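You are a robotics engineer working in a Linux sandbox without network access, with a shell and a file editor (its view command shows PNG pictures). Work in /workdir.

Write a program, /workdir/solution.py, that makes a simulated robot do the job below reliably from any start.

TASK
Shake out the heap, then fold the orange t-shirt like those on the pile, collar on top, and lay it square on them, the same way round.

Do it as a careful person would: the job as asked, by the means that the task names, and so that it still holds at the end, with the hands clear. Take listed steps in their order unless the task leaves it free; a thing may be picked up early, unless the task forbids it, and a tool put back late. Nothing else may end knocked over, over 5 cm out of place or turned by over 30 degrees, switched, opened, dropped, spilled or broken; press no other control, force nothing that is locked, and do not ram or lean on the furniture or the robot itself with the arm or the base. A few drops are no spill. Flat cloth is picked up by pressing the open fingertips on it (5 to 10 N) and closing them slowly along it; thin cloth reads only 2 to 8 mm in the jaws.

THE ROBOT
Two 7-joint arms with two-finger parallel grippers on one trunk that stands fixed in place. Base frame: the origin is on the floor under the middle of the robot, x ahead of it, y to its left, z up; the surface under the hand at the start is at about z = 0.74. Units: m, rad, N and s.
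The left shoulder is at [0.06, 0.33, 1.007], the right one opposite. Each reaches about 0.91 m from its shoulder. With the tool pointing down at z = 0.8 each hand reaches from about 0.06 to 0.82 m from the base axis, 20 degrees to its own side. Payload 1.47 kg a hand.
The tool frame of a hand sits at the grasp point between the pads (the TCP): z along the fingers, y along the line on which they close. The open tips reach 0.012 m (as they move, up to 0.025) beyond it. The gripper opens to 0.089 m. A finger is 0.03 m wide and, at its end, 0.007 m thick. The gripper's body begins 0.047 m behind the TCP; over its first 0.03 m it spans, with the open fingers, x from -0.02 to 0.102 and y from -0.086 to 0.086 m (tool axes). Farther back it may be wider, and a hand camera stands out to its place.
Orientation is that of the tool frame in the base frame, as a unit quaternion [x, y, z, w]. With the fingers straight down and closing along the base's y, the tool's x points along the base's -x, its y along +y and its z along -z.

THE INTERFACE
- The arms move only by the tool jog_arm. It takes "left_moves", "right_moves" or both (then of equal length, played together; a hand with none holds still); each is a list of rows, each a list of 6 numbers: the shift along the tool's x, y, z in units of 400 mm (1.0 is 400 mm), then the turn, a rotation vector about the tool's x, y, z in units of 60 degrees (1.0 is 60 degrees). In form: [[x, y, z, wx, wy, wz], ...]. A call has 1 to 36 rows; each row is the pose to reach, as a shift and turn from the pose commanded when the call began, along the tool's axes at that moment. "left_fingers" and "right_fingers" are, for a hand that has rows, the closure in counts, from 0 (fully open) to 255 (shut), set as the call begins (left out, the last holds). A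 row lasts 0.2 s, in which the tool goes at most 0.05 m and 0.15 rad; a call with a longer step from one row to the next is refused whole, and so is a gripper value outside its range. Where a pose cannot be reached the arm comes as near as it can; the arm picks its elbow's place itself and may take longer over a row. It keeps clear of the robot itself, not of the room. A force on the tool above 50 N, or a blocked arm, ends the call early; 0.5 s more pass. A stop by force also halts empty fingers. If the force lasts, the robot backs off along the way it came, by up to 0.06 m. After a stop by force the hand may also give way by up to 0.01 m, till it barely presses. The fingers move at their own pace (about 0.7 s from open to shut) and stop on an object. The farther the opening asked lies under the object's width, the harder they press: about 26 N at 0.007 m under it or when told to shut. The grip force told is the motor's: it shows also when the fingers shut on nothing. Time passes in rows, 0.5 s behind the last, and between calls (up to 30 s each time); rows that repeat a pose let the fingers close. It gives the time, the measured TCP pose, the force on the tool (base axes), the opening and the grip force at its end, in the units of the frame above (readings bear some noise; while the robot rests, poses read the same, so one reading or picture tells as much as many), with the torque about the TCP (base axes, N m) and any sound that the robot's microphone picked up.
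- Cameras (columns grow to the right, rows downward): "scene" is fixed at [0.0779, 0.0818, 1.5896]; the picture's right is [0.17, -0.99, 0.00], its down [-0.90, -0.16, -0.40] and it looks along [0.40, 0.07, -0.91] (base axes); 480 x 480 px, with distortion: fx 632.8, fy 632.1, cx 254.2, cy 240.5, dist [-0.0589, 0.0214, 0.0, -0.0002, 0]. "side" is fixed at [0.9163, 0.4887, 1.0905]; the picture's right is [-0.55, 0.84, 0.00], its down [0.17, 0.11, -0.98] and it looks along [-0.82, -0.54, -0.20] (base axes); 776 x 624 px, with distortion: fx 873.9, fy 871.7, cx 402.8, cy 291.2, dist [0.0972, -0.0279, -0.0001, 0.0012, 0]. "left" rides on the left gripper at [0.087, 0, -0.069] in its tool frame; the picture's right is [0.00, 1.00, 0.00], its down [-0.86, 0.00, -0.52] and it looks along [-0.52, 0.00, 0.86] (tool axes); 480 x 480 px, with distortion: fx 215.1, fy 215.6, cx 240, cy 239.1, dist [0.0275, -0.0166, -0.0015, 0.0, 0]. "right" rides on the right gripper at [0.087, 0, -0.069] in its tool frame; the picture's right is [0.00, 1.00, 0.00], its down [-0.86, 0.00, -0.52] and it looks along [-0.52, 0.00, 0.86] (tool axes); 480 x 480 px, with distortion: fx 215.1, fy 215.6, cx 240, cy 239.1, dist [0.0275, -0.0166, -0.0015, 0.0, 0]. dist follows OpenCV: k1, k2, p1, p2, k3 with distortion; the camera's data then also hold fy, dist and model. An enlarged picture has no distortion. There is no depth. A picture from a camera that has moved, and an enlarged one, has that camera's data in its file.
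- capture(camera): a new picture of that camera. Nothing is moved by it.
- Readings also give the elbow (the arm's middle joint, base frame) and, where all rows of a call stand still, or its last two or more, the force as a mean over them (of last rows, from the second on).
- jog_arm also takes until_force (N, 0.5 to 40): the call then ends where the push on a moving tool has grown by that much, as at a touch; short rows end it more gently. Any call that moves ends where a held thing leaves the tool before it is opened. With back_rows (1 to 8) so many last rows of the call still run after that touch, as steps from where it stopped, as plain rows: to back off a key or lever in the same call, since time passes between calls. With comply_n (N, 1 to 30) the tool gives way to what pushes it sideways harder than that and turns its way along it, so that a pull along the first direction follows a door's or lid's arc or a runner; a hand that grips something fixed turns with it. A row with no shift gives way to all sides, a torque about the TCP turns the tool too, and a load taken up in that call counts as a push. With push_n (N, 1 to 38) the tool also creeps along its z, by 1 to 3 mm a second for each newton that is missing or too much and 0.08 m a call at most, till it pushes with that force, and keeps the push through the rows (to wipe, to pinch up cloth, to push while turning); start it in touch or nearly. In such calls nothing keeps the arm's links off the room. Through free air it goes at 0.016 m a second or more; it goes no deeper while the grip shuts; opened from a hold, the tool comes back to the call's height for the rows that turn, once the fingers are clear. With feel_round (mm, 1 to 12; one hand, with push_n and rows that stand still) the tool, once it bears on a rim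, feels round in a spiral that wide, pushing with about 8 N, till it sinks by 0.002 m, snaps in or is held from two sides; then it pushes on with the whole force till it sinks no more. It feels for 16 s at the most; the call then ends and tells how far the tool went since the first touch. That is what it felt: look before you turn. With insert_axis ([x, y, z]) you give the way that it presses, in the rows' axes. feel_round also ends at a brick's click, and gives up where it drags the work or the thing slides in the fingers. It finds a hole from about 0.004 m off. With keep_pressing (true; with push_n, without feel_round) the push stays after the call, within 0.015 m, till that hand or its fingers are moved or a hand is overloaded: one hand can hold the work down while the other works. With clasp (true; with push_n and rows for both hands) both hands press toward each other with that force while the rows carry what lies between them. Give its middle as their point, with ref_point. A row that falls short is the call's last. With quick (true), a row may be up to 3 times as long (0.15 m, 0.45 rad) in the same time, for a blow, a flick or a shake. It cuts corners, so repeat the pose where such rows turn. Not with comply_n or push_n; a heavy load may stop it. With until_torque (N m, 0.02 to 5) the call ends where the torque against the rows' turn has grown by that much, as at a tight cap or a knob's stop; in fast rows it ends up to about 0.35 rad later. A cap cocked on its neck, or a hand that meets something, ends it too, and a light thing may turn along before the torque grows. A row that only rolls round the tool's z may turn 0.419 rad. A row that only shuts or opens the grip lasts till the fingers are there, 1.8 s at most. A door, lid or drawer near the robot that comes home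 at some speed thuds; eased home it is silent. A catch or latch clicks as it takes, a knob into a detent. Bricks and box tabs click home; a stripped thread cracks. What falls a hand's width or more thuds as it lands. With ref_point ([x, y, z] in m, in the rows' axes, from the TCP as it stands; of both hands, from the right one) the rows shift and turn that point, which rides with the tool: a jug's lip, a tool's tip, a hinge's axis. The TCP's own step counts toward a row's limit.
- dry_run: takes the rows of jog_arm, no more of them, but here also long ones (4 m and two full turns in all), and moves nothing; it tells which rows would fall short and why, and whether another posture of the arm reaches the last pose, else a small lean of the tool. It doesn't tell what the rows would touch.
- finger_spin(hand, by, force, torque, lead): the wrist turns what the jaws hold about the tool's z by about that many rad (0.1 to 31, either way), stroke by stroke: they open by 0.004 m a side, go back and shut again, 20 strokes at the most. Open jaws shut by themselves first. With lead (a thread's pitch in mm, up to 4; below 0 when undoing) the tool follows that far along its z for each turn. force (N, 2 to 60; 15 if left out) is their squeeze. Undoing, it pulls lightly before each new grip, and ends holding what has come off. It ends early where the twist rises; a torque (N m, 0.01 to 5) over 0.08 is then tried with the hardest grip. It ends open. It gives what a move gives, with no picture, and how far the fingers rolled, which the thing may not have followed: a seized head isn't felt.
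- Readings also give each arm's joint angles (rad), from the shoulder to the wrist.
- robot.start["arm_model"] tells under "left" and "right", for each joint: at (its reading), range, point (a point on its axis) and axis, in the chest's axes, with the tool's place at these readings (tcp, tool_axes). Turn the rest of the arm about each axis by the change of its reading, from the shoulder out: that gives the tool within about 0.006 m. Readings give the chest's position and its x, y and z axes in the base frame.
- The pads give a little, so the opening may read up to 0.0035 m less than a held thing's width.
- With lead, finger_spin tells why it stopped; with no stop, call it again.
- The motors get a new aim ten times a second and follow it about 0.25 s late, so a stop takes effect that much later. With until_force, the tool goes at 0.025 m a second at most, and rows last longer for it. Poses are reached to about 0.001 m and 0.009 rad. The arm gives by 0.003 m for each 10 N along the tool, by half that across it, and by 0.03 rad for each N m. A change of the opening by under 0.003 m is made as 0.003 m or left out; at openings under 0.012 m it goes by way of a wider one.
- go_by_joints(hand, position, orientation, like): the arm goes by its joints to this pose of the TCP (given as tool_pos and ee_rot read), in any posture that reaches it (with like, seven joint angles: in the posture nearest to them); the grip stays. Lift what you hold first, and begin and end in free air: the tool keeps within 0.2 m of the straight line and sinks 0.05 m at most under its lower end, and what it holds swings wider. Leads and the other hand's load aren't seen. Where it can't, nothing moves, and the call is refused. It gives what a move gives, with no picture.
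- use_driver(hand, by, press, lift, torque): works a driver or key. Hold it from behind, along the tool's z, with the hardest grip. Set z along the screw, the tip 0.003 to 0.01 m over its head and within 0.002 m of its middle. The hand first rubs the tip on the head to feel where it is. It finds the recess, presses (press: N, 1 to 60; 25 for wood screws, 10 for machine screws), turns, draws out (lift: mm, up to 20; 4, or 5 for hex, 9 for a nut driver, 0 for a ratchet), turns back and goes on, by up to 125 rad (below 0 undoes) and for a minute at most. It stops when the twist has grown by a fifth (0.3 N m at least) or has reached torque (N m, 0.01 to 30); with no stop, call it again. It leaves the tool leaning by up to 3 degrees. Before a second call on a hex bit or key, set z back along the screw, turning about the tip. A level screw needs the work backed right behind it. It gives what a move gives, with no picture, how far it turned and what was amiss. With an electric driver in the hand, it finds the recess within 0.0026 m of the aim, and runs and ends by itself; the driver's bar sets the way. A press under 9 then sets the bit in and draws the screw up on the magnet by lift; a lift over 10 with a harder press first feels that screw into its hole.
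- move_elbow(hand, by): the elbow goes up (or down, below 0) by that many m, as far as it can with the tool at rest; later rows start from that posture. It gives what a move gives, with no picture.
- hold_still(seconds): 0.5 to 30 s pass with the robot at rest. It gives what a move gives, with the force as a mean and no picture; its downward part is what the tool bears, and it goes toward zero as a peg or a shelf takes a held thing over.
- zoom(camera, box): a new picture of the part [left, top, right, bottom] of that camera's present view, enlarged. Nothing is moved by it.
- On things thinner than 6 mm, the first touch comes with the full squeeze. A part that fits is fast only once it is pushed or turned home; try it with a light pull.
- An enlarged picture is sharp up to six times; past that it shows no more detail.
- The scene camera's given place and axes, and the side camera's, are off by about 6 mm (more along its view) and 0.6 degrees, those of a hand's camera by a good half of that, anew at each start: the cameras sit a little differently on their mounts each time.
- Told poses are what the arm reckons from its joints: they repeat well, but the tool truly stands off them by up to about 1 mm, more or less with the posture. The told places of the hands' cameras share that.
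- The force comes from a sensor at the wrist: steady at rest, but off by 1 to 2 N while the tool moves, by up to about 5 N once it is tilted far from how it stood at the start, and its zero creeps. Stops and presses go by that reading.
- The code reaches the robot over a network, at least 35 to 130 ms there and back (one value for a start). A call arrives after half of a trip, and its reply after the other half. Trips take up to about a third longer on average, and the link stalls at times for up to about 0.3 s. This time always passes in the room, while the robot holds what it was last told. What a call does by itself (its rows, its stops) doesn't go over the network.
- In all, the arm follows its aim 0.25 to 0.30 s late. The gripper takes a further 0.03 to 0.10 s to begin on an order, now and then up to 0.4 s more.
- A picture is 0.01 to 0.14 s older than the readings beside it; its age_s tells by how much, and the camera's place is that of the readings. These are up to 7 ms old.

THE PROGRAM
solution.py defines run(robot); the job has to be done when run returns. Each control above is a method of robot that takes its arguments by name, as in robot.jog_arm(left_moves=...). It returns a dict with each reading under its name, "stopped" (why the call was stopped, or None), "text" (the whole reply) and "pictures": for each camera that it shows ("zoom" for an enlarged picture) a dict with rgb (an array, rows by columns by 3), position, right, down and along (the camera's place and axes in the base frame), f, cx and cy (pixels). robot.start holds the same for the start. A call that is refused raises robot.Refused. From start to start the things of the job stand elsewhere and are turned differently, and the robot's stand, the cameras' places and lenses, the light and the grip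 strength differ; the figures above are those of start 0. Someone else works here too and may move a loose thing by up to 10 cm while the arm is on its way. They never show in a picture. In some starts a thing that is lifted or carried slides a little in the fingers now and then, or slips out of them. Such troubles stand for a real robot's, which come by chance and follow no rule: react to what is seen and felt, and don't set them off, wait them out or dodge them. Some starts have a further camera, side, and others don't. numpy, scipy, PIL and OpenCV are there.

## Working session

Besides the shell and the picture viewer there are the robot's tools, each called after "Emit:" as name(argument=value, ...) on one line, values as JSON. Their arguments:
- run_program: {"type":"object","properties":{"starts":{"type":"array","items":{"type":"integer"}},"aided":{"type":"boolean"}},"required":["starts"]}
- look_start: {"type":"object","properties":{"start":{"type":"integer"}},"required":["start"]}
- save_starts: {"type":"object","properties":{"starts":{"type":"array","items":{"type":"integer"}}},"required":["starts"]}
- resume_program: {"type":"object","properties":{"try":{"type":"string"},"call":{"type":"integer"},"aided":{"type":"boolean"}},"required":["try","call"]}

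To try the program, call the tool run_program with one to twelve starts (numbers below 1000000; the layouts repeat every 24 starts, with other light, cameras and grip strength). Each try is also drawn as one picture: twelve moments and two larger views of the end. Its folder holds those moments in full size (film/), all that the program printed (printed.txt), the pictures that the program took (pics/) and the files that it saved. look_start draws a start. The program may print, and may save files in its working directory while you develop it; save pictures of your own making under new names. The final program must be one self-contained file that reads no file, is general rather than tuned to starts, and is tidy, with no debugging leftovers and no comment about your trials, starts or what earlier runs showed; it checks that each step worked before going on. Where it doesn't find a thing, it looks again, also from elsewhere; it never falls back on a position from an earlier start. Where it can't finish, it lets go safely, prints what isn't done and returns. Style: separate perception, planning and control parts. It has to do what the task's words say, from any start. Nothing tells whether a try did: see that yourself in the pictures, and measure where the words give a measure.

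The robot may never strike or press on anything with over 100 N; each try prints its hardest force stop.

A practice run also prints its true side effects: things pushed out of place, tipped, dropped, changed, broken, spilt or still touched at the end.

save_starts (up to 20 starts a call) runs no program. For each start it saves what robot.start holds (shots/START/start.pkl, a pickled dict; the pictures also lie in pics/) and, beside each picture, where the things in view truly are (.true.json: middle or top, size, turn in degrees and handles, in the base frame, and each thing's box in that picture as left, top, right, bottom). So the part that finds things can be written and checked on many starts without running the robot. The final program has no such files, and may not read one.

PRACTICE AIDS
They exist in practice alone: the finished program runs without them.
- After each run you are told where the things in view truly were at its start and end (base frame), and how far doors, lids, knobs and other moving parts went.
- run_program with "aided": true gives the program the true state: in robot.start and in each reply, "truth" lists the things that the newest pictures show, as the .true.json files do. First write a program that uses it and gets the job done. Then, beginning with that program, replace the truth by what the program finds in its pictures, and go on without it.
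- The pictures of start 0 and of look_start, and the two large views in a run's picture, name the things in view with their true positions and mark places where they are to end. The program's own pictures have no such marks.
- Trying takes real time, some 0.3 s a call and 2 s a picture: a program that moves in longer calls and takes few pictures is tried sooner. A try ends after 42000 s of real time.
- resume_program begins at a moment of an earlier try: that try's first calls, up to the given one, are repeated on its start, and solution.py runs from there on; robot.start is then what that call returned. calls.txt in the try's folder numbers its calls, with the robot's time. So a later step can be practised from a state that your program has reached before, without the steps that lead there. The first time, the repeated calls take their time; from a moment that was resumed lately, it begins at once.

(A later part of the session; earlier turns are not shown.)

Emit:
run_program(starts=[192000,192001,192002,192003,192005,192006,192008,192011,192013,192019,192021,192022])

```text
start 192000: the program ran to its end; ended at 270 s after 128 calls; force stops 0; side effects: none; picture: runs/043_start192000/film.png
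truly, at the start (base frame, m): orange t-shirt middle [0.394, 0.091, 0.772], its own corners (two of the hem, then the upper outer ends) [[0.414, 0.014, 0.741], [0.392, 0.084, 0.741], [0.482, 0.158, 0.741], [0.329, 0.023, 0.741]], the middle of its top edge [0.401, 0.178, 0.745], 21% lying open; folded orange t-shirt middle [0.497, -0.347, 0.783], turned -79.0 degrees
truly, at the end (base frame, m): orange t-shirt middle [0.486, -0.341, 0.808], its own corners (two of the hem, then the upper outer ends) [[0.582, -0.276, 0.804], [0.578, -0.346, 0.812], [0.543, -0.338, 0.816], [0.487, -0.332, 0.814]], the middle of its top edge [0.589, -0.313, 0.796], 27% lying open; pile board middle [0.49, -0.344, 0.746], turned -79.0 degrees
The shirt lies folded on the pile.

start 192001: the program ran to its end; ended at 291 s after 125 calls; force stops 0; side effects: none; picture: runs/043_start192001/film.png
truly, at the start (base frame, m): orange t-shirt middle [0.583, -0.126, 0.772], its own corners (two of the hem, then the upper outer ends) [[0.59, -0.205, 0.741], [0.579, -0.133, 0.741], [0.68, -0.074, 0.741], [0.507, -0.184, 0.741]], the middle of its top edge [0.603, -0.042, 0.745], 20% lying open
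truly, at the end (base frame, m): orange t-shirt middle [0.685, -0.483, 0.809], its own corners (two of the hem, then the upper outer ends) [[0.77, -0.456, 0.806], [0.774, -0.51, 0.811], [0.735, -0.476, 0.822], [0.712, -0.487, 0.818]], the middle of its top edge [0.795, -0.462, 0.795], 28% lying open; folded orange t-shirt middle [0.697, -0.481, 0.783], turned -83.0 degrees; folded orange t-shirt middle [0.695, -0.484, 0.762], turned -84.0 degrees; pile board middle [0.692, -0.484, 0.746], turned -83.0 degrees
The shirt lies folded on the pile.

start 192002: the program ran to its end; ended at 259 s after 119 calls; force stops 0; side effects: none; picture: runs/043_start192002/film.png
truly, at the start (base frame, m): orange t-shirt middle [0.481, -0.057, 0.772], its own corners (two of the hem, then the upper outer ends) [[0.48, -0.137, 0.741], [0.477, -0.064, 0.741], [0.583, -0.015, 0.741], [0.4, -0.107, 0.741]], the middle of its top edge [0.509, 0.025, 0.745], 21% lying open; folded orange t-shirt middle [0.553, -0.487, 0.783], turned -119.0 degrees; folded orange t-shirt middle [0.549, -0.488, 0.762], turned -120.0 degrees; pile board middle [0.547, -0.486, 0.746], turned -120.0 degrees
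truly, at the end (base frame, m): orange t-shirt middle [0.547, -0.477, 0.81], its own corners (two of the hem, then the upper outer ends) [[0.624, -0.491, 0.824], [0.612, -0.559, 0.805], [0.604, -0.494, 0.822], [0.588, -0.505, 0.809]], the middle of its top edge [0.637, -0.537, 0.796], 27% lying open; pile board middle [0.548, -0.478, 0.746], turned -119.0 degrees
The shirt lies folded on the pile.

start 192003: the program ran to its end; ended at 282 s after 126 calls; force stops 0; side effects: none; picture: runs/043_start192003/film.png
truly, at the start (base frame, m): orange t-shirt middle [0.5, -0.076, 0.772], its own corners (two of the hem, then the upper outer ends) [[0.508, -0.154, 0.741], [0.496, -0.082, 0.741], [0.596, -0.022, 0.741], [0.425, -0.134, 0.741]], the middle of its top edge [0.518, 0.009, 0.745], 20% lying open
truly, at the end (base frame, m): orange t-shirt middle [0.494, -0.512, 0.806], its own corners (two of the hem, then the upper outer ends) [[0.615, -0.46, 0.806], [0.593, -0.579, 0.8], [0.531, -0.489, 0.802], [0.501, -0.553, 0.805]], the middle of its top edge [0.602, -0.538, 0.798], 27% lying open; pile board middle [0.502, -0.514, 0.746], turned -101.0 degrees
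The shirt lies folded on the pile.

start 192005: the program ran to its end; ended at 267 s after 116 calls; force stops 0; side effects: none; picture: runs/043_start192005/film.png
truly, at the start (base frame, m): orange t-shirt middle [0.634, 0.09, 0.772], its own corners (two of the hem, then the upper outer ends) [[0.654, 0.013, 0.741], [0.632, 0.083, 0.741], [0.722, 0.157, 0.741], [0.569, 0.022, 0.741]], the middle of its top edge [0.641, 0.177, 0.745], 21% lying open; folded orange t-shirt middle [0.626, -0.444, 0.783], turned -81.0 degrees; folded orange t-shirt middle [0.624, -0.448, 0.762], turned -82.0 degrees; pile board middle [0.621, -0.448, 0.746], turned -81.0 degrees
truly, at the end (base frame, m): orange t-shirt middle [0.616, -0.439, 0.808], its own corners (two of the hem, then the upper outer ends) [[0.703, -0.356, 0.806], [0.708, -0.462, 0.809], [0.661, -0.429, 0.817], [0.656, -0.434, 0.803]], the middle of its top edge [0.726, -0.423, 0.795], 28% lying open; pile board middle [0.62, -0.441, 0.746], turned -80.0 degrees
The shirt lies folded on the pile.

start 192006: the program ran to its end; ended at 286 s after 126 calls; force stops 0; side effects: none; picture: runs/043_start192006/film.png
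truly, at the start (base frame, m): orange t-shirt middle [0.545, -0.043, 0.772], its own corners (two of the hem, then the upper outer ends) [[0.521, -0.118, 0.741], [0.54, -0.048, 0.741], [0.655, -0.033, 0.741], [0.454, -0.066, 0.741]], the middle of its top edge [0.597, 0.027, 0.745], 20% lying open; folded orange t-shirt middle [0.578, -0.485, 0.783], turned -92.0 degrees; folded orange t-shirt middle [0.575, -0.488, 0.762], turned -94.0 degrees; pile board middle [0.572, -0.488, 0.746], turned -93.0 degrees
truly, at the end (base frame, m): orange t-shirt middle [0.564, -0.468, 0.809], its own corners (two of the hem, then the upper outer ends) [[0.659, -0.407, 0.806], [0.645, -0.502, 0.812], [0.622, -0.513, 0.812], [0.593, -0.474, 0.803]], the middle of its top edge [0.682, -0.46, 0.795], 28% lying open; folded orange t-shirt middle [0.575, -0.46, 0.783], turned -89.0 degrees; folded orange t-shirt middle [0.572, -0.463, 0.762], turned -90.0 degrees; pile board middle [0.572, -0.48, 0.746], turned -92.0 degrees
The shirt lies folded on the pile.

start 192008: the program ran to its end; ended at 282 s after 128 calls; force stops 0; side effects: none; picture: runs/043_start192008/film.png
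truly, at the start (base frame, m): orange t-shirt middle [0.517, -0.058, 0.772], its own corners (two of the hem, then the upper outer ends) [[0.515, -0.138, 0.741], [0.513, -0.065, 0.741], [0.619, -0.017, 0.741], [0.436, -0.107, 0.741]], the middle of its top edge [0.546, 0.023, 0.745], 21% lying open; folded orange t-shirt middle [0.535, -0.471, 0.783], turned -72.0 degrees; folded orange t-shirt middle [0.533, -0.475, 0.762], turned -73.0 degrees; pile board middle [0.53, -0.475, 0.746], turned -73.0 degrees
truly, at the end (base frame, m): orange t-shirt middle [0.525, -0.46, 0.807], its own corners (two of the hem, then the upper outer ends) [[0.59, -0.366, 0.795], [0.617, -0.472, 0.807], [0.585, -0.428, 0.81], [0.534, -0.456, 0.805]], the middle of its top edge [0.626, -0.414, 0.795], 28% lying open; folded orange t-shirt middle [0.535, -0.459, 0.783], turned -71.0 degrees; folded orange t-shirt middle [0.534, -0.463, 0.762], turned -72.0 degrees; pile board middle [0.531, -0.463, 0.746], turned -71.0 degrees
The shirt lies folded on the pile.

start 192011: the program ran to its end; ended at 263 s after 115 calls; force stops 0; side effects: none; picture: runs/043_start192011/film.png
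truly, at the start (base frame, m): orange t-shirt middle [0.598, 0.012, 0.772], its own corners (two of the hem, then the upper outer ends) [[0.6, -0.067, 0.741], [0.594, 0.005, 0.741], [0.698, 0.059, 0.741], [0.519, -0.04, 0.741]], the middle of its top edge [0.623, 0.095, 0.745], 20% lying open
truly, at the end (base frame, m): orange t-shirt middle [0.637, -0.465, 0.81], its own corners (two of the hem, then the upper outer ends) [[0.743, -0.432, 0.813], [0.705, -0.523, 0.818], [0.695, -0.478, 0.822], [0.669, -0.478, 0.805]], the middle of its top edge [0.741, -0.498, 0.795], 27% lying open; folded orange t-shirt middle [0.647, -0.469, 0.783], turned -106.0 degrees; folded orange t-shirt middle [0.644, -0.471, 0.762], turned -107.0 degrees; pile board middle [0.641, -0.469, 0.746], turned -106.0 degrees
The shirt lies folded on the pile.

start 192013: the program ran to its end; ended at 250 s after 113 calls; force stops 0; side effects: none; picture: runs/043_start192013/film.png
truly, at the start (base frame, m): orange t-shirt middle [0.509, -0.079, 0.772], its own corners (two of the hem, then the upper outer ends) [[0.543, -0.151, 0.741], [0.508, -0.086, 0.741], [0.582, 0.004, 0.741], [0.458, -0.158, 0.741]], the middle of its top edge [0.499, 0.007, 0.745], 20% lying open; folded orange t-shirt middle [0.551, -0.483, 0.783], turned -114.0 degrees; folded orange t-shirt middle [0.547, -0.485, 0.762], turned -115.0 degrees; pile board middle [0.544, -0.483, 0.746], turned -114.0 degrees
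truly, at the end (base frame, m): orange t-shirt middle [0.54, -0.469, 0.81], its own corners (two of the hem, then the upper outer ends) [[0.635, -0.467, 0.807], [0.614, -0.552, 0.803], [0.586, -0.46, 0.825], [0.588, -0.486, 0.81]], the middle of its top edge [0.637, -0.513, 0.795], 27% lying open; folded orange t-shirt middle [0.549, -0.473, 0.783], turned -112.0 degrees; folded orange t-shirt middle [0.545, -0.474, 0.762], turned -114.0 degrees; pile board middle [0.543, -0.473, 0.746], turned -113.0 degrees
The shirt lies folded on the pile.

start 192019: the program ran to its end; ended at 310 s after 138 calls; force stops 0; side effects: none; picture: runs/043_start192019/film.png
truly, at the start (base frame, m): orange t-shirt middle [0.601, 0.385, 0.772], its own corners (two of the hem, then the upper outer ends) [[0.622, 0.308, 0.741], [0.599, 0.378, 0.741], [0.688, 0.453, 0.741], [0.537, 0.316, 0.741]], the middle of its top edge [0.607, 0.472, 0.745], 20% lying open; folded orange t-shirt middle [0.622, -0.086, 0.783], turned -74.0 degrees; folded orange t-shirt middle [0.62, -0.09, 0.762], turned -75.0 degrees; pile board middle [0.617, -0.09, 0.746], turned -75.0 degrees
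truly, at the end (base frame, m): orange t-shirt middle [0.603, -0.088, 0.808], its own corners (two of the hem, then the upper outer ends) [[0.663, -0.009, 0.803], [0.699, -0.102, 0.803], [0.661, -0.048, 0.804], [0.653, -0.084, 0.799]], the middle of its top edge [0.713, -0.058, 0.795], 28% lying open; folded orange t-shirt middle [0.613, -0.086, 0.783], turned -73.0 degrees; folded orange t-shirt middle [0.611, -0.089, 0.762], turned -74.0 degrees; pile board middle [0.608, -0.089, 0.746], turned -73.0 degrees
The shirt lies folded on the pile.

start 192021: the program ran to its end; ended at 290 s after 124 calls; force stops 0; side effects: none; picture: runs/043_start192021/film.png
truly, at the start (base frame, m): orange t-shirt middle [0.475, -0.125, 0.772], its own corners (two of the hem, then the upper outer ends) [[0.479, -0.204, 0.741], [0.471, -0.132, 0.741], [0.573, -0.076, 0.741], [0.398, -0.18, 0.741]], the middle of its top edge [0.497, -0.041, 0.745], 20% lying open
truly, at the end (base frame, m): orange t-shirt middle [0.581, -0.612, 0.808], its own corners (two of the hem, then the upper outer ends) [[0.678, -0.541, 0.795], [0.69, -0.632, 0.802], [0.616, -0.579, 0.817], [0.607, -0.624, 0.814]], the middle of its top edge [0.695, -0.614, 0.795], 27% lying open; folded orange t-shirt middle [0.592, -0.61, 0.783], turned -84.0 degrees; folded orange t-shirt middle [0.589, -0.614, 0.762], turned -86.0 degrees; pile board middle [0.592, -0.623, 0.746], turned -88.0 degrees
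The shirt lies folded on the pile.

start 192022: the program ran to its end; ended at 303 s after 130 calls; force stops 0; side effects: none; picture: runs/043_start192022/film.png
truly, at the start (base frame, m): orange t-shirt middle [0.623, -0.131, 0.772], its own corners (two of the hem, then the upper outer ends) [[0.62, -0.21, 0.741], [0.619, -0.138, 0.741], [0.726, -0.092, 0.741], [0.541, -0.178, 0.741]], the middle of its top edge [0.654, -0.05, 0.745], 20% lying open
truly, at the end (base frame, m): orange t-shirt middle [0.614, -0.501, 0.809], its own corners (two of the hem, then the upper outer ends) [[0.713, -0.453, 0.795], [0.682, -0.558, 0.822], [0.665, -0.52, 0.815], [0.659, -0.517, 0.801]], the middle of its top edge [0.723, -0.524, 0.795], 27% lying open; folded orange t-shirt middle [0.625, -0.501, 0.783], turned -97.0 degrees; folded orange t-shirt middle [0.621, -0.504, 0.762], turned -99.0 degrees; pile board middle [0.619, -0.503, 0.746], turned -98.0 degrees
The shirt lies folded on the pile.
```

```bash
cd /workdir && cmp dev/main_042.py solution.py; ls runs | grep 043; ls runs/043_start192000; cat dev/judge.py; cat dev/truth041.py; cat dev/pre.py
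```

```text
043_start192000
043_start192001
043_start192002
043_start192003
043_start192005
043_start192006
043_start192008
043_start192011
043_start192013
043_start192019
043_start192021
043_start192022
calls.txt
film
film.png
pics
printed.txt
solution.py
"""python3 dev/judge.py RUN: final bundle against the true pile, mm; view/m.png"""
import sys,glob,json,importlib
sys.path.insert(0,'/workdir/dev')
from main import *; from lay import LAY; from mont import mont
I=lambda v:(np.array(v)*1000).round().astype(int).tolist()
def load(f):
    j=json.load(open(f[:-4]+'.json')); p={k:(np.array(v) if isinstance(v,list) else v) for k,v in j.items()}
    p['rgb']=cv2.imread(f)[...,::-1].copy(); return p
def top(ref):
    k,x,y,t=ref; B=Box(np.array([x,y]),math.radians(t+90),.229,.189)
    if k=='low': return B._replace(centre=B.at(.003,.0025),angle=B.angle+.025)
    if k=='board': return B._replace(centre=B.at(.0055,.002),angle=B.angle+.01)
    return B
if __name__=='__main__':
    run=sys.argv[1]; T=importlib.import_module('truth'+run).T; ims=[]
    for n,(ref,neck) in T.items():
        d=f'/workdir/runs/{run}_start{n}'; L=LAY[n%24]; tb=Table(L['near'],L['left']); B=top(ref); c=B.centre
        p=load(sorted(glob.glob(d+'/pics/*_zoom.png'))[-1])
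        b=min(TopView(p,c-.33,c+.33,.068).blobs(tb),key=lambda b:norm(b.centre-c)); loc=B.local(b.outline); a,s=loc.T
        sq=squared_box(b,B.angle)
        e=[[int(1000*f(s[abs(a-x)<.003])) if (abs(a-x)<.003).any() else 0 for x in (-.09,-.03,.03,.07)] for f in (np.max,np.min)]
        print(n,'size',I(np.ptp(loc,axis=0)),'ends',I([a.min(),a.max()]),'sides',I([s.max(),s.min()]),'L',e[0],'R',e[1],'neck',I(B.local(np.array(neck))),'turn',round(math.degrees(sq.angle-B.angle),1),'fill',round(squareness(b),2))
        g=np.mgrid[.16:-.16:-.0008,.16:-.16:-.0008]; W=c+g[0][...,None]*unit(B.angle)+g[1][...,None]*perp(unit(B.angle))
        r=np.dstack([W,np.full(W.shape[:2],.74+.068)])-p['position']; z=r@p['along']
        im=cv2.remap(p['rgb'],(r@p['right']/z*p['f']+p['cx']).astype('f4'),(r@p['down']/z*p['f']+p['cy']).astype('f4'),cv2.INTER_CUBIC)[...,::-1].copy()
        q=lambda v:int((.16-v)/.0008)
        cv2.rectangle(im,(q(.0945),q(.1145)),(q(-.0945),q(-.1145)),(0,255,0),1); cv2.putText(im,str(n),(4,22),0,.8,(0,255,255),2); ims.append(im)
    mont(ims,'/workdir/view/m.png',4,400)
T={168000:(('top',.498,-.34,-77),(.592,-.324)),168001:(('top',.689,-.473,-83),(.791,-.463)),168002:(('top',.551,-.474,-117),(.629,-.529)),
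168005:(('top',.626,-.436,-79),(.732,-.415)),168006:(('top',.577,-.48,-91),(.676,-.478)),168008:(('top',.534,-.467,-71),(.632,-.433)),
168011:(('top',.646,-.467,-106),(.742,-.496)),168013:(('board',.544,-.47,-113),(.644,-.509)),168019:(('top',.617,-.083,-73),(.719,-.058)),
168021:(('top',.595,-.622,-88),(.694,-.604)),168022:(('top',.617,-.506,-98),(.724,-.515))}
"""python3 dev/pre.py RUNS [show]: strip, then the bundle before and after the nudges, in the frame of the pile as seen before the lay"""
import sys,importlib,pickle; sys.path.insert(0,'/workdir/dev')
from chain import *
rows=[];ims=[]
for run in sys.argv[1].split(','):
    T=importlib.import_module('truth'+run).T
    for n in T:
        d=f'/workdir/runs/{run}_start{n}'; L=LAY[n%24]; tb=Table(L['near'],L['left'])
        z=[load(f) for f in sorted(glob.glob(d+'/pics/*_zoom.png'))]; cast=colour_cast(z[1])
        whole=[i for i,p in enumerate(z) if p['f']<280]; w=whole[-1]       # the check before the last lift
        def see(p,h,c):
            q=balanced(p,cast); return min(TopView(q,c-.3,c+.3,h).blobs(tb),key=lambda b:norm(b.centre-c))
        c=z[w+1]['position'][:2]; ang=math.radians(T[n][0][3]+90)
        pb=see(z[w-1],.045,c); c=pb.centre; P=squared_box(pb,folded_box(pb).angle)
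        for j in range(w-2,w-7,-1):
            cs=z[j]['position'][:2]; bs=TopView(balanced(z[j],cast),cs-.4,cs+.4,.005).blobs(tb,True)
            if bs and squared_box(bs[0],0).length>.37: break
        S=squared_box(bs[0],0,.2); col=S.local(collar_point(bs[0],S.angle))[1]; se=ed(bs[0],S,(-.17,0,.16))
        after=[p for p in z[w+1:] if norm(p['position'][:2]-z[w+1]['position'][:2])<.03]
        r=[n,*I([col]),*[se[0][k]-se[1][k] for k in range(3)]]
        for p in (after[0],after[-1]):
            b=see(p,.068,c); loc=P.local(b.outline); e=ed(b,P,(-.085,-.03))
            r+=[e[0][0],e[1][0],e[0][1],e[1][1],*I([loc[:,1].max(),loc[:,1].min()])]
        rows.append(r+[len(after)-1])
        for p in (after[0],after[-1]):
            k=.00085; g=np.mgrid[.135:-.135:-k,.115:-.115:-k]; W=P.centre+g[0][...,None]*unit(P.angle)+g[1][...,None]*perp(unit(P.angle))
            rr=np.dstack([W,np.full(W.shape[:2],.74+.068)])-p['position']; zz=rr@p['along']
            im=cv2.remap(p['rgb'],(rr@p['right']/zz*p['f']+p['cx']).astype('f4'),(rr@p['down']/zz*p['f']+p['cy']).astype('f4'),cv2.INTER_CUBIC)[...,::-1].copy()
            cv2.rectangle(im,(int((.115-.0945)/k),int((.135-.1145)/k)),(int((.115+.0945)/k),int((.135+.1145)/k)),(0,255,0),1); cv2.putText(im,str(n),(4,16),0,.6,(0,255,255),2); ims.append(im)
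names='n col hem mid shl | spL spR mL mR maxL maxR | spL spR mL mR maxL maxR nud'.replace('| ','').split()
print(*(f'{x:>6}' for x in names))
for r in rows: print(*(f'{x:6d}' for x in r))
A=np.array(rows,float); A[:,0]=0; print(*(f'{x:6.1f}' for x in A.mean(0))); print(*(f'{x:6.1f}' for x in A.std(0)))
pickle.dump((names,A),open('/tmp/pre.pkl','wb'))
ims=ims[-24:]; ims+= [ims[0]*0]*(-len(ims)%6); cv2.imwrite('/workdir/view/m.png',np.vstack([np.hstack(ims[i:i+6]) for i in range(0,len(ims),6)]))
```

```bash
cd /workdir && cat > dev/truth043.py <<'E'
T={192000:(('board',.49,-.344,-79),(.589,-.313)),192001:(('top',.697,-.481,-83),(.795,-.462)),192002:(('board',.548,-.478,-119),(.637,-.537)),
192003:(('board',.502,-.514,-101),(.602,-.538)),192005:(('board',.62,-.441,-80),(.726,-.423)),192006:(('top',.575,-.46,-89),(.682,-.46)),
192008:(('top',.535,-.459,-71),(.626,-.414)),192011:(('top',.647,-.469,-106),(.741,-.498)),192013:(('top',.549,-.473,-112),(.637,-.513)),
192019:(('top',.613,-.086,-73),(.713,-.058)),192021:(('top',.592,-.61,-84),(.695,-.614)),192022:(('top',.625,-.501,-97),(.723,-.524))}
E
python3 dev/judge.py 043; for d in runs/043_*; do echo $d $(cat $d/printed.txt | tr '\n' '|'); done
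```

```text
192000 size [231, 191] ends [-113, 118] sides [97, -95] L [90, 92, 96, 96] R [-83, -93, -91, -93] neck [98, 9] turn 1.1 fill 0.89
192001 size [228, 195] ends [-117, 111] sides [101, -94] L [92, 97, 96, 100] R [-88, -93, -92, -93] neck [100, 7] turn 0.4 fill 0.91
192002 size [228, 188] ends [-120, 108] sides [98, -90] L [84, 90, 93, 97] R [-86, -89, -88, -89] neck [101, -11] turn 1.2 fill 0.89
192003 size [228, 197] ends [-114, 113] sides [104, -93] L [88, 98, 98, 102] R [-87, -90, -92, -91] neck [97, -7] turn 0.6 fill 0.9
192005 size [229, 193] ends [-117, 112] sides [103, -90] L [92, 99, 100, 102] R [-84, -87, -89, -87] neck [102, -4] turn 0.4 fill 0.91
192006 size [229, 202] ends [-116, 112] sides [93, -109] L [90, 85, 84, 85] R [-89, -101, -105, -98] neck [107, -2] turn -3.1 fill 0.88
192008 size [231, 194] ends [-118, 113] sides [102, -92] L [92, 97, 101, 100] R [-86, -87, -90, -91] neck [101, 13] turn 0.5 fill 0.9
192011 size [222, 192] ends [-117, 105] sides [94, -98] L [87, 91, 93, 94] R [-92, -95, -96, -93] neck [98, -2] turn 0.7 fill 0.91
192013 size [228, 192] ends [-124, 104] sides [99, -93] L [93, 92, 98, 95] R [-80, -89, -93, -92] neck [97, -4] turn -0.5 fill 0.89
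192019 size [231, 190] ends [-119, 112] sides [96, -95] L [87, 93, 94, 92] R [-87, -88, -92, -92] neck [104, -2] turn -0.3 fill 0.9
192021 size [223, 189] ends [-111, 112] sides [96, -93] L [86, 91, 94, 96] R [-81, -89, -90, -93] neck [102, -15] turn 0.1 fill 0.88
192022 size [226, 196] ends [-111, 115] sides [98, -98] L [91, 93, 93, 95] R [-88, -95, -93, -96] neck [100, -11] turn 0.8 fill 0.9
runs/043_start192000 The shirt lies folded on the pile.|
runs/043_start192001 The shirt lies folded on the pile.|
runs/043_start192002 The shirt lies folded on the pile.|
runs/043_start192003 The shirt lies folded on the pile.|
runs/043_start192005 The shirt lies folded on the pile.|
runs/043_start192006 The shirt lies folded on the pile.|
runs/043_start192008 The shirt lies folded on the pile.|
runs/043_start192011 The shirt lies folded on the pile.|
runs/043_start192013 The shirt lies folded on the pile.|
runs/043_start192019 The shirt lies folded on the pile.|
runs/043_start192021 The shirt lies folded on the pile.|
runs/043_start192022 The shirt lies folded on the pile.|
```

View /workdir/view/m.png

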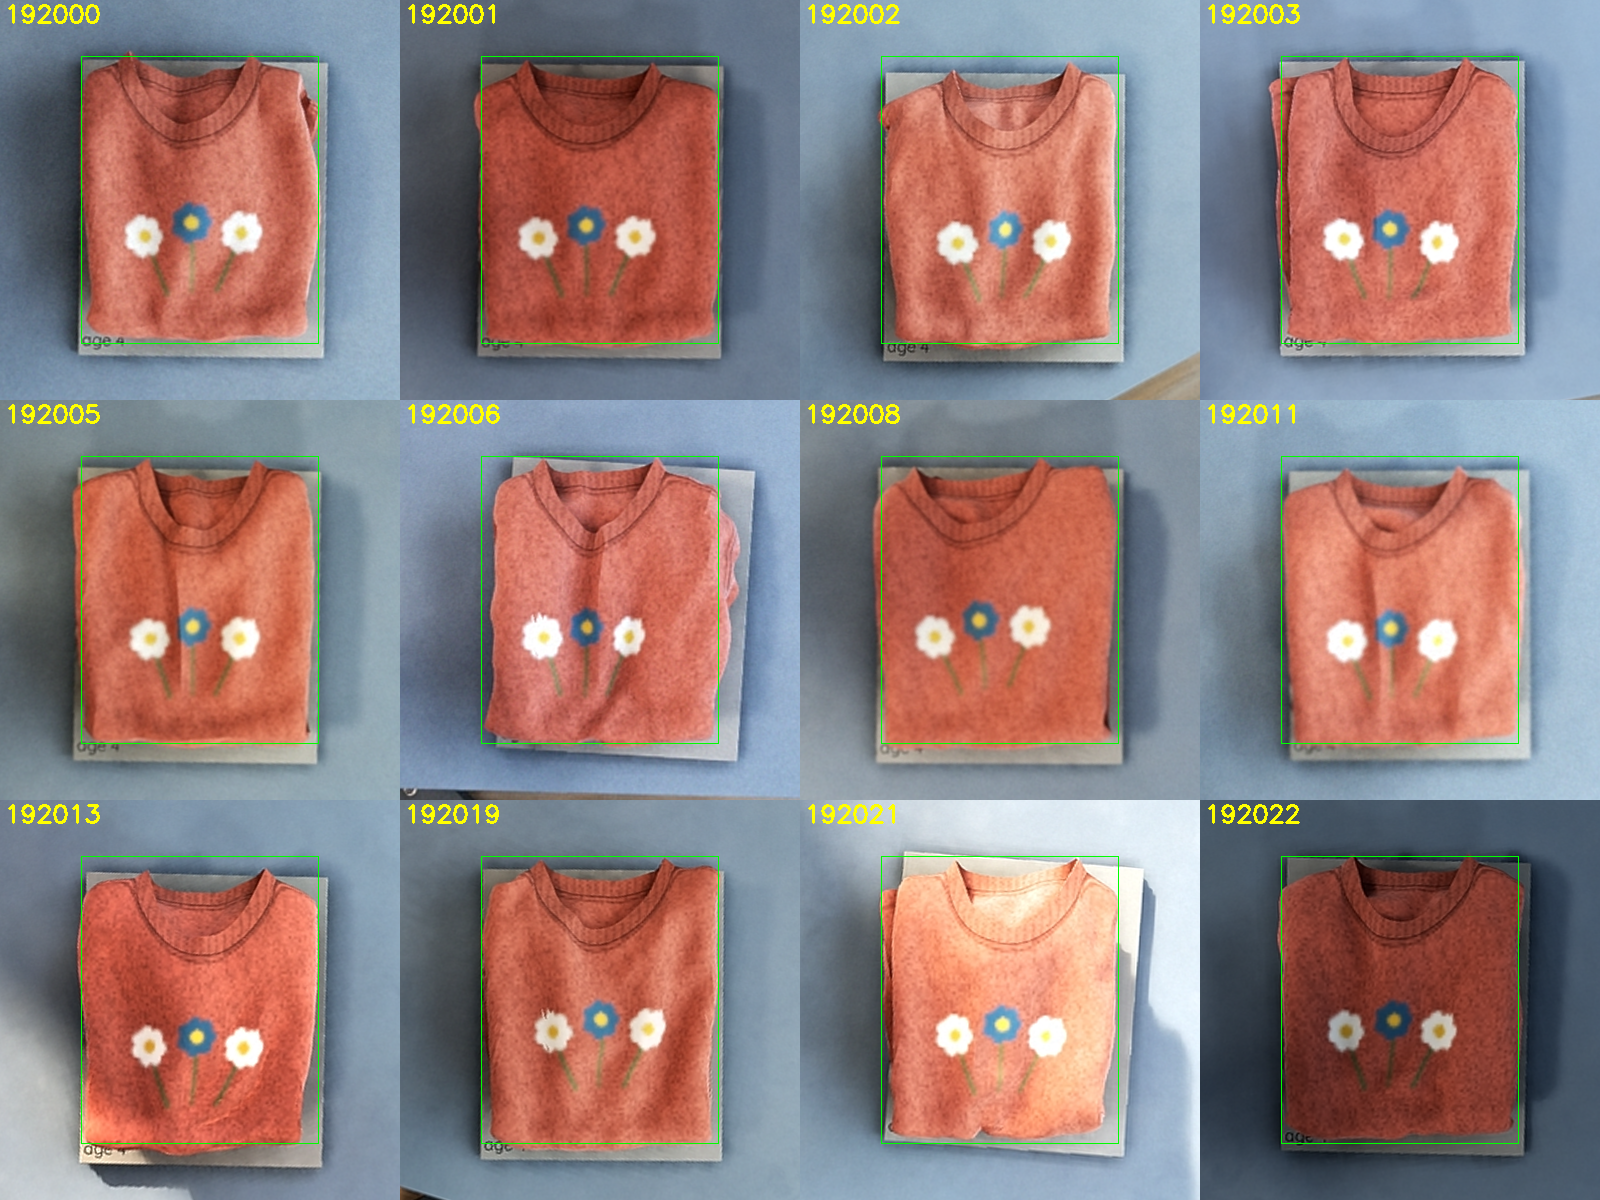

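```bash
cd /workdir; python3 dev/pre.py 043; cat dev/nu2.py; grep -n "def square_up" -A70 dev/main.py
```

```text
     n    col    hem    mid    shl    spL    spR     mL     mR   maxL   maxR    spL    spR     mL     mR   maxL   maxR    nud
192000      0    182    178    178     86    -86     89    -98     93   -108     86    -86     89    -96     93    -98      3
192001      3    188    182    189     90    -90     95    -98    100   -104     91    -90     95    -95     97    -97      3
192002    -15    178    167    173     83    -87     88    -92     98    -94     82    -89     86    -93     93    -95      2
192003     -9    188    176    173     87    -88     97    -93    106   -103     87    -89     96    -94     98    -98      2
192005     -4    186    184    186     88    -90     95    -92    105   -101     88    -89     94    -91     96    -95      1
192006      2    176    182    182     92    -91     96   -104    103   -113    100    -76     99    -86    106    -92      3
192008     -3    187    180    184     92    -86     96    -90    106   -102     92    -86     94    -90     99    -97      3
192011     -4    182    181    176     90    -89     94    -93    102   -102     90    -89     94    -92     95    -96      1
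192013     -7    184    175    177     89    -84     88    -92     93    -96     89    -84     88    -92     93    -96      0
192019     -7    185    179    181     87    -86     92    -88     94   -101     87    -86     92    -88     94    -97      3
192021     -6    185    171    171     83    -84     89    -92     95    -97     91    -78     99    -83    107    -84      3
192022     -7    179    180    182     92    -90     94   -100    103   -111     91    -90     93    -94     97    -98      3
   0.0   -4.8  183.3  177.9  179.3   88.2  -87.6   92.8  -94.3   99.8 -102.7   89.5  -86.0   93.2  -91.2   97.3  -95.2    2.2
   0.0    4.8    3.8    4.7    5.4    3.1    2.3    3.2    4.4    4.8    5.5    4.2    4.4    3.9    3.7    4.5    3.8    1.0
"""python3 dev/nu2.py RUN start..: the bundle before each nudge, with where the fingers go (yellow)"""
import sys; sys.path.insert(0,'/workdir/dev')
from chain import *
run=sys.argv[1]; rows=[]
for n in map(int,sys.argv[2:]):
    d=f'/workdir/runs/{run}_start{n}'; L=LAY[n%24]; tb=Table(L['near'],L['left'])
    z=[load(f) for f in sorted(glob.glob(d+'/pics/*_zoom.png'))]; cast=colour_cast(z[1]); w=[i for i,p in enumerate(z) if p['f']<280][-1]
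    def see(p,h,c): return min(TopView(balanced(p,cast),c-.3,c+.3,h).blobs(tb),key=lambda b:norm(b.centre-c))
    c=z[w+1]['position'][:2]; pb=see(z[w-1],.045,c); c=pb.centre; P=squared_box(pb,folded_box(pb).angle); ims=[]
    for p in z[w+1:w+5]:
        b=see(p,.068,c); k=.0007; g=np.mgrid[.14:-.14:-k,.14:-.14:-k]; W=P.centre+g[0][...,None]*unit(P.angle)+g[1][...,None]*perp(unit(P.angle))
        rr=np.dstack([W,np.full(W.shape[:2],.74+.068)])-p['position']; zz=rr@p['along']
        im=cv2.remap(p['rgb'],(rr@p['right']/zz*p['f']+p['cx']).astype('f4'),(rr@p['down']/zz*p['f']+p['cy']).astype('f4'),cv2.INTER_CUBIC)[...,::-1].copy()
        q=lambda v:(int((.14-v[1])/k),int((.14-v[0])/k)); cv2.rectangle(im,q((.1145,.0945)),q((-.1145,-.0945)),(0,255,0),1); out=[]
        for pl in jutting(b,P):
            a,be,ins=nudge_path(P,.053,pl); u=P.local(ins[:2]); cv2.rectangle(im,q(u+[.02,.015]),q(u-[.02,.015]),(0,255,255),1); out.append((I(pl),I(u),np.round(ins[4:],2).tolist()))
        print(n,I(P.centre),round(P.angle,2),out); ims.append(im)
    rows.append(np.hstack(ims+[ims[0]*0]*(4-len(ims))))
cv2.imwrite('/workdir/view/m.png',np.vstack(rows))
1080:    def square_up(self):
1081-        """Pushes in what juts out over the pile's sides. Once there is nothing to push, judges how the shirt lies."""
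1082-        blob = self.cloth_on_pile(self.pile.centre, self.top + 0.015)
1083-        seen = squared_box(blob, self.pile.angle)
1084-        if norm(seen.centre - self.pile.centre) > 0.03:
1085-            self.pile = self.pile._replace(centre=seen.centre, angle=seen.angle)
1086-        places = jutting(blob, self.pile) if self.nudges < MOST_NUDGES else []
1087-        if not places:
1088-            self.stage = Stage.DONE if lies_neatly(blob, self.pile) else Stage.UNTIDY
1089-        self.nudges += 1
1090-        for place in places:
1091-            above, beside, inside = nudge_path(self.pile, self.top, place)
1092-            self.arms.move({"right": [above, beside]}, 0.025, level=True)
1093-            self.arms.move({"right": inside}, step=0.01, level=True)
1094-            self.arms.move({"right": [beside, above]}, level=True)
1095-
1096-    def take_off_pile(self):
1097-        """Takes an untidy shirt back to the table by a shoulder."""
1098-        self.make_room()
1099-        self.carry(self.pile.at(self.pile.length / 2 - 0.015, 0.3 * self.pile.width),
1100-                   self.site.flat + 0.15 * X - 0.1 * Y, 0.42, self.top + 0.003)
1101-        self.stage, self.held = Stage.HEAP, []
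1102-
1103-    def step(self):
1104-        """Does the next thing that the shirt, as it is seen to lie, calls for."""
1105-        if self.pile is None:
1106-            self.survey()
1107-        if self.stage == Stage.ON_PILE:
1108-            return self.square_up()
1109-        if self.stage == Stage.UNTIDY:
1110-            return self.take_off_pile()
1111-        blob, width = self.see_shirt(), self.pile.width
1112-        strip = self.stage == Stage.STRIP and folded_strip(blob, width)
1113-        if strip:
1114-            return self.lay_on_pile(strip)
1115-        left_half = self.stage == Stage.ONE_SIDE and first_fold(blob, width)
1116-        if left_half:
1117-            return self.fold_right(left_half, width)
1118-        self.make_room()
1119-        body = self.stage >= Stage.FLAT and flat_shirt(blob)
1120-        face_up, worn_out = blob.printed >= min(0.0005, 0.3 * self.print_area), self.hem_shakes >= 3
1121-        in_place = body and norm(body.at(-body.length / 2, 0) - self.site.flat) < 0.08
1122-        if in_place and face_up and body.length > (1.7 if worn_out else 1.77) * self.pile.length:
1123-            return self.fold_left(body, width)
1124-        if body and (worn_out or not face_up):
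1125-            return self.shake_by_ends(cuffs(blob, body))
1126-        hem = self.stage > Stage.HEAP and not worn_out and find_hem(blob, Y if self.stage == Stage.HEM_LEFT else -X)
1127-        if hem:
1128-            return self.shake_by_hem(hem)
1129-        return self.shake_by_ends(loose_ends(blob, self.table, self.held))
1130-
1131-    def tried(self, action):
1132-        """Runs the action; if it goes wrong, lets go safely."""
1133-        try:
1134-            action()
1135-            return True
1136-        except (Trouble, self.arms.robot.Refused) as why:
1137-            print("A step did not work:", why)
1138-            self.arms.back_out()
1139-            return False
1140-
1141-    def do(self):
1142-        """Returns what is not done."""
1143-        failures = 0
1144-        for steps_left in range(MOST_STEPS, 0, -1):
1145-            too_late = self.stage == Stage.UNTIDY and steps_left < MOST_STEPS / 2
1146-            if self.stage == Stage.DONE or too_late or failures == MOST_FAILURES:
1147-                break
1148-            failures = 0 if self.tried(self.step) else failures + 1
1149-        if not self.tried(self.put_pile_back):
1150-            self.tried(lambda: (self.see_pile(self.pile), self.put_pile_back()))
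```

View /workdir/view/m.png

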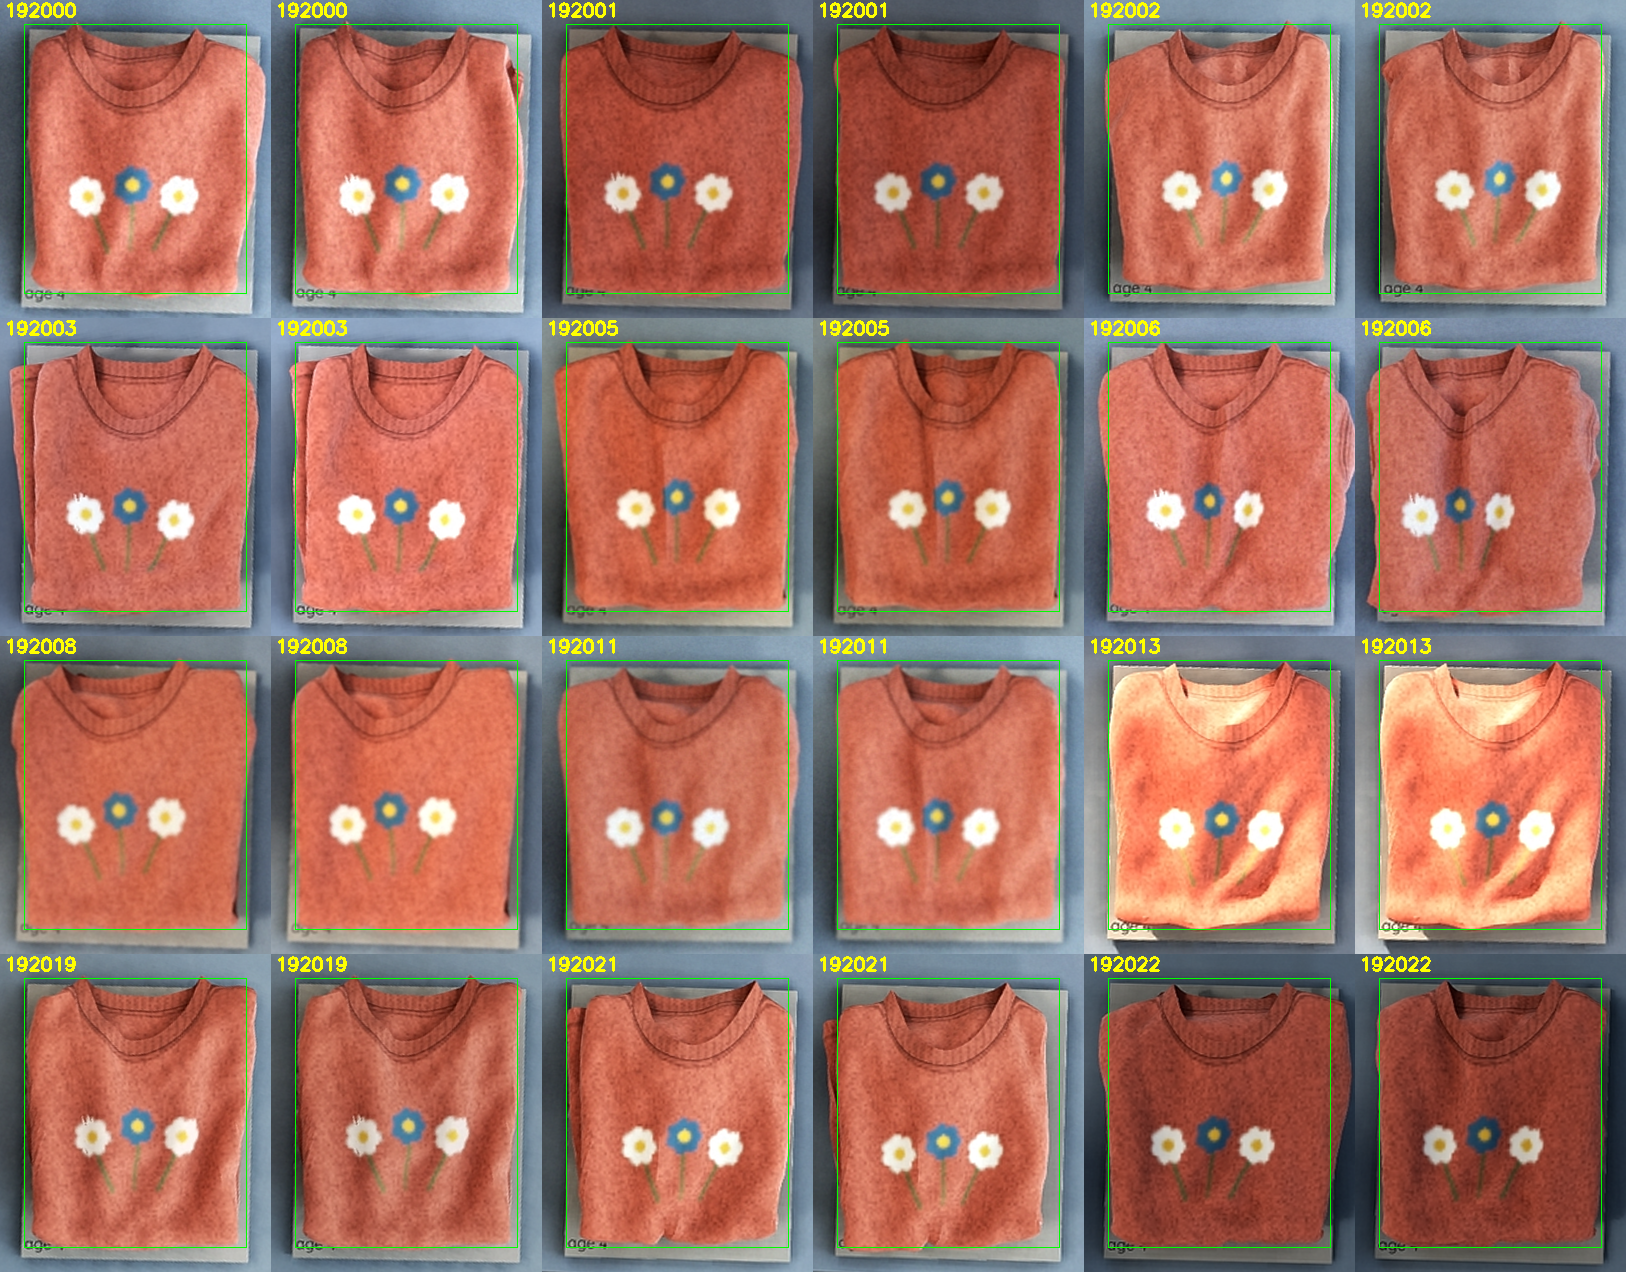

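```bash
cd /workdir && python3 dev/nu2.py 043 192006 192021 192000; grep -n "def nudge_path" -A26 dev/main.py; grep -n "def jutting" -A22 dev/main.py; grep -n "def lies_neatly" -A14 dev/main.py; tail -42 runs/043_start192021/calls.txt | cut -c1-260
```

```text
192006 [575, -233] -0.02 [([54, 102], [39, 93], [-0.0, -0.15]), ([26, -112], [19, -90], [0.0, 0.15])]
192006 [575, -233] -0.02 [([32, 115], [23, 89], [-0.0, -0.15])]
192006 [575, -233] -0.02 [([-71, 108], [-51, 91], [-0.0, -0.15])]
192006 [575, -233] -0.02 [([18, 104], [13, 93], [-0.0, -0.15])]
192021 [511, -331] 0.05 [([38, -96], [27, -94], [-0.01, 0.15])]
192021 [511, -331] 0.05 [([49, 96], [35, 94], [0.01, -0.15])]
192021 [511, -331] 0.05 [([52, -97], [38, -94], [-0.01, 0.15])]
192021 [511, -331] 0.05 [([62, 106], [45, 91], [0.01, -0.15])]
192000 [487, -294] 0.22 [([52, -107], [37, -94], [-0.03, 0.15])]
192000 [487, -294] 0.22 [([67, -104], [48, -95], [-0.03, 0.15])]
192000 [487, -294] 0.22 [([62, -105], [45, -95], [-0.03, 0.15])]
192000 [487, -294] 0.22 []
604:def nudge_path(pile, top, place):
605-    """Poses above, beside and inside cloth that juts out at the place. It springs back, so they go a little too far."""
606-    side, jut = math.copysign(1, place[1]), abs(place[1]) - pile.width / 2
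607-    lean = -0.15 * side * perp(unit(pile.angle))
608-
609-    def make(along, out):
610-        p = pose(pile.at(along, side * (out + 0.015)), top + 0.003, pile.angle + side * math.pi / 2, lean)
611-        return reaching("right", p, level=True)
612-    along, clear = 0.72 * place[0], abs(place[1]) + 0.018
613-    while not in_reach("right", make(along, clear)) and along > 0:
614-        along -= 0.005
615-    return shifted(make(along, clear), up=0.1), make(along, clear), make(along, pile.width / 2 - 0.005 - 0.35 * jut)
616-
617-
618-# ---------------------------------------------------------------- planning: the pile
619-
620-def awkwardness(pile, top):
621-    """How far the left arm has to pitch, overreach and twist to lay a shirt on the pile."""
622-    far = across(pile, "left", pile.length / 2 + 0.012, top + 0.215, 0.6)
623-    near = across(pile, "left", -pile.length / 2, top)
624-    twist = near[3] - heading(near[:2] - SHOULDER["left"][:2])
625-    return 6 * max(0.0, norm(wrist("left", far)) - 0.625) + max(0.0, twist - 2.95)
626-
627-
628-def push_offset(pile, goal):
629-    """Where along the board's side a push from the pile to the goal bears, and how aslant it is."""
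630-    swing = goal.angle - pile.angle
297:def jutting(blob, pile):
298-    """The places, in the pile's frame, where cloth juts out farthest over the pile's sides."""
299-    local = pile.local(blob.outline)
300-    places = [local[out > out.max() - 0.003].mean(0) for out in (local[:, 1], -local[:, 1])]
301-    return [place for place in places if 0.007 < abs(place[1]) - pile.width / 2 < 0.05]
302-
303-
304-def lies_neatly(blob, pile):
305-    """Whether the shirt on the pile keeps to the pile's edges and has its collar in the middle."""
306-    local, size = pile.local(blob.outline), np.array([pile.length, pile.width])
307-    flush = (abs(local).max(0) < size / 2 + 0.032).all() and (np.ptp(local, axis=0) < size + 0.04).all()
308-    return flush and abs(collar_offset(blob, pile)) < 0.2 * pile.width
309-
310-
311-def folded_box(blob):
312-    """The box of a folded shirt, headed to its collar: the sloping shoulders leave that end emptier."""
313-    boxes = [box_round(blob.outline, angle) for angle in np.arange(0, math.pi, 0.02)]
314-    tightest = min((box for box in boxes if box.length >= box.width), key=lambda box: box.length * box.width)
315-    box = squared_box(blob, tightest.angle)
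316-    along = box.local(blob.points)[:, 0] / box.length
317-    return box._replace(angle=wrap(box.angle + math.pi)) if (along > 0.43).sum() > (along < -0.43).sum() else box
318-
319-
304:def lies_neatly(blob, pile):
305-    """Whether the shirt on the pile keeps to the pile's edges and has its collar in the middle."""
306-    local, size = pile.local(blob.outline), np.array([pile.length, pile.width])
307-    flush = (abs(local).max(0) < size / 2 + 0.032).all() and (np.ptp(local, axis=0) < size + 0.04).all()
308-    return flush and abs(collar_offset(blob, pile)) < 0.2 * pile.width
309-
310-
311-def folded_box(blob):
312-    """The box of a folded shirt, headed to its collar: the sloping shoulders leave that end emptier."""
313-    boxes = [box_round(blob.outline, angle) for angle in np.arange(0, math.pi, 0.02)]
314-    tightest = min((box for box in boxes if box.length >= box.width), key=lambda box: box.length * box.width)
315-    box = squared_box(blob, tightest.angle)
316-    along = box.local(blob.points)[:, 0] / box.length
317-    return box._replace(angle=wrap(box.angle + math.pi)) if (along > 0.43).sum() > (along < -0.43).sum() else box
318-
83 188.7 s jog_arm
84 188.9 s zoom
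85 193.1 s jog_arm
86 195.1 s go_by_joints
87 195.2 s zoom
88 200.7 s jog_arm
89 205.6 s jog_arm
90 207.9 s jog_arm
91 212.0 s jog_arm
92 215.9 s go_by_joints
93 216.0 s zoom
94 219.3 s jog_arm
95 219.4 s zoom
96 221.0 s jog_arm
97 222.2 s jog_arm
98 228.1 s jog_arm
99 232.1 s jog_arm
100 235.0 s jog_arm
101 236.1 s jog_arm
102 238.2 s jog_arm
103 242.2 s jog_arm
104 242.3 s zoom
105 246.3 s jog_arm
106 247.8 s jog_arm
107 250.1 s jog_arm
108 254.1 s jog_arm
109 254.3 s zoom
110 258.9 s jog_arm
111 261.2 s jog_arm
112 262.8 s jog_arm
113 266.1 s jog_arm
114 266.3 s zoom
115 270.1 s jog_arm
116 271.6 s jog_arm
117 273.1 s jog_arm
118 276.4 s jog_arm
119 276.6 s zoom
120 281.0 s jog_arm
121 285.1 s jog_arm
122 286.7 s jog_arm
123 290.2 s jog_arm
124 290.4 s zoom
```

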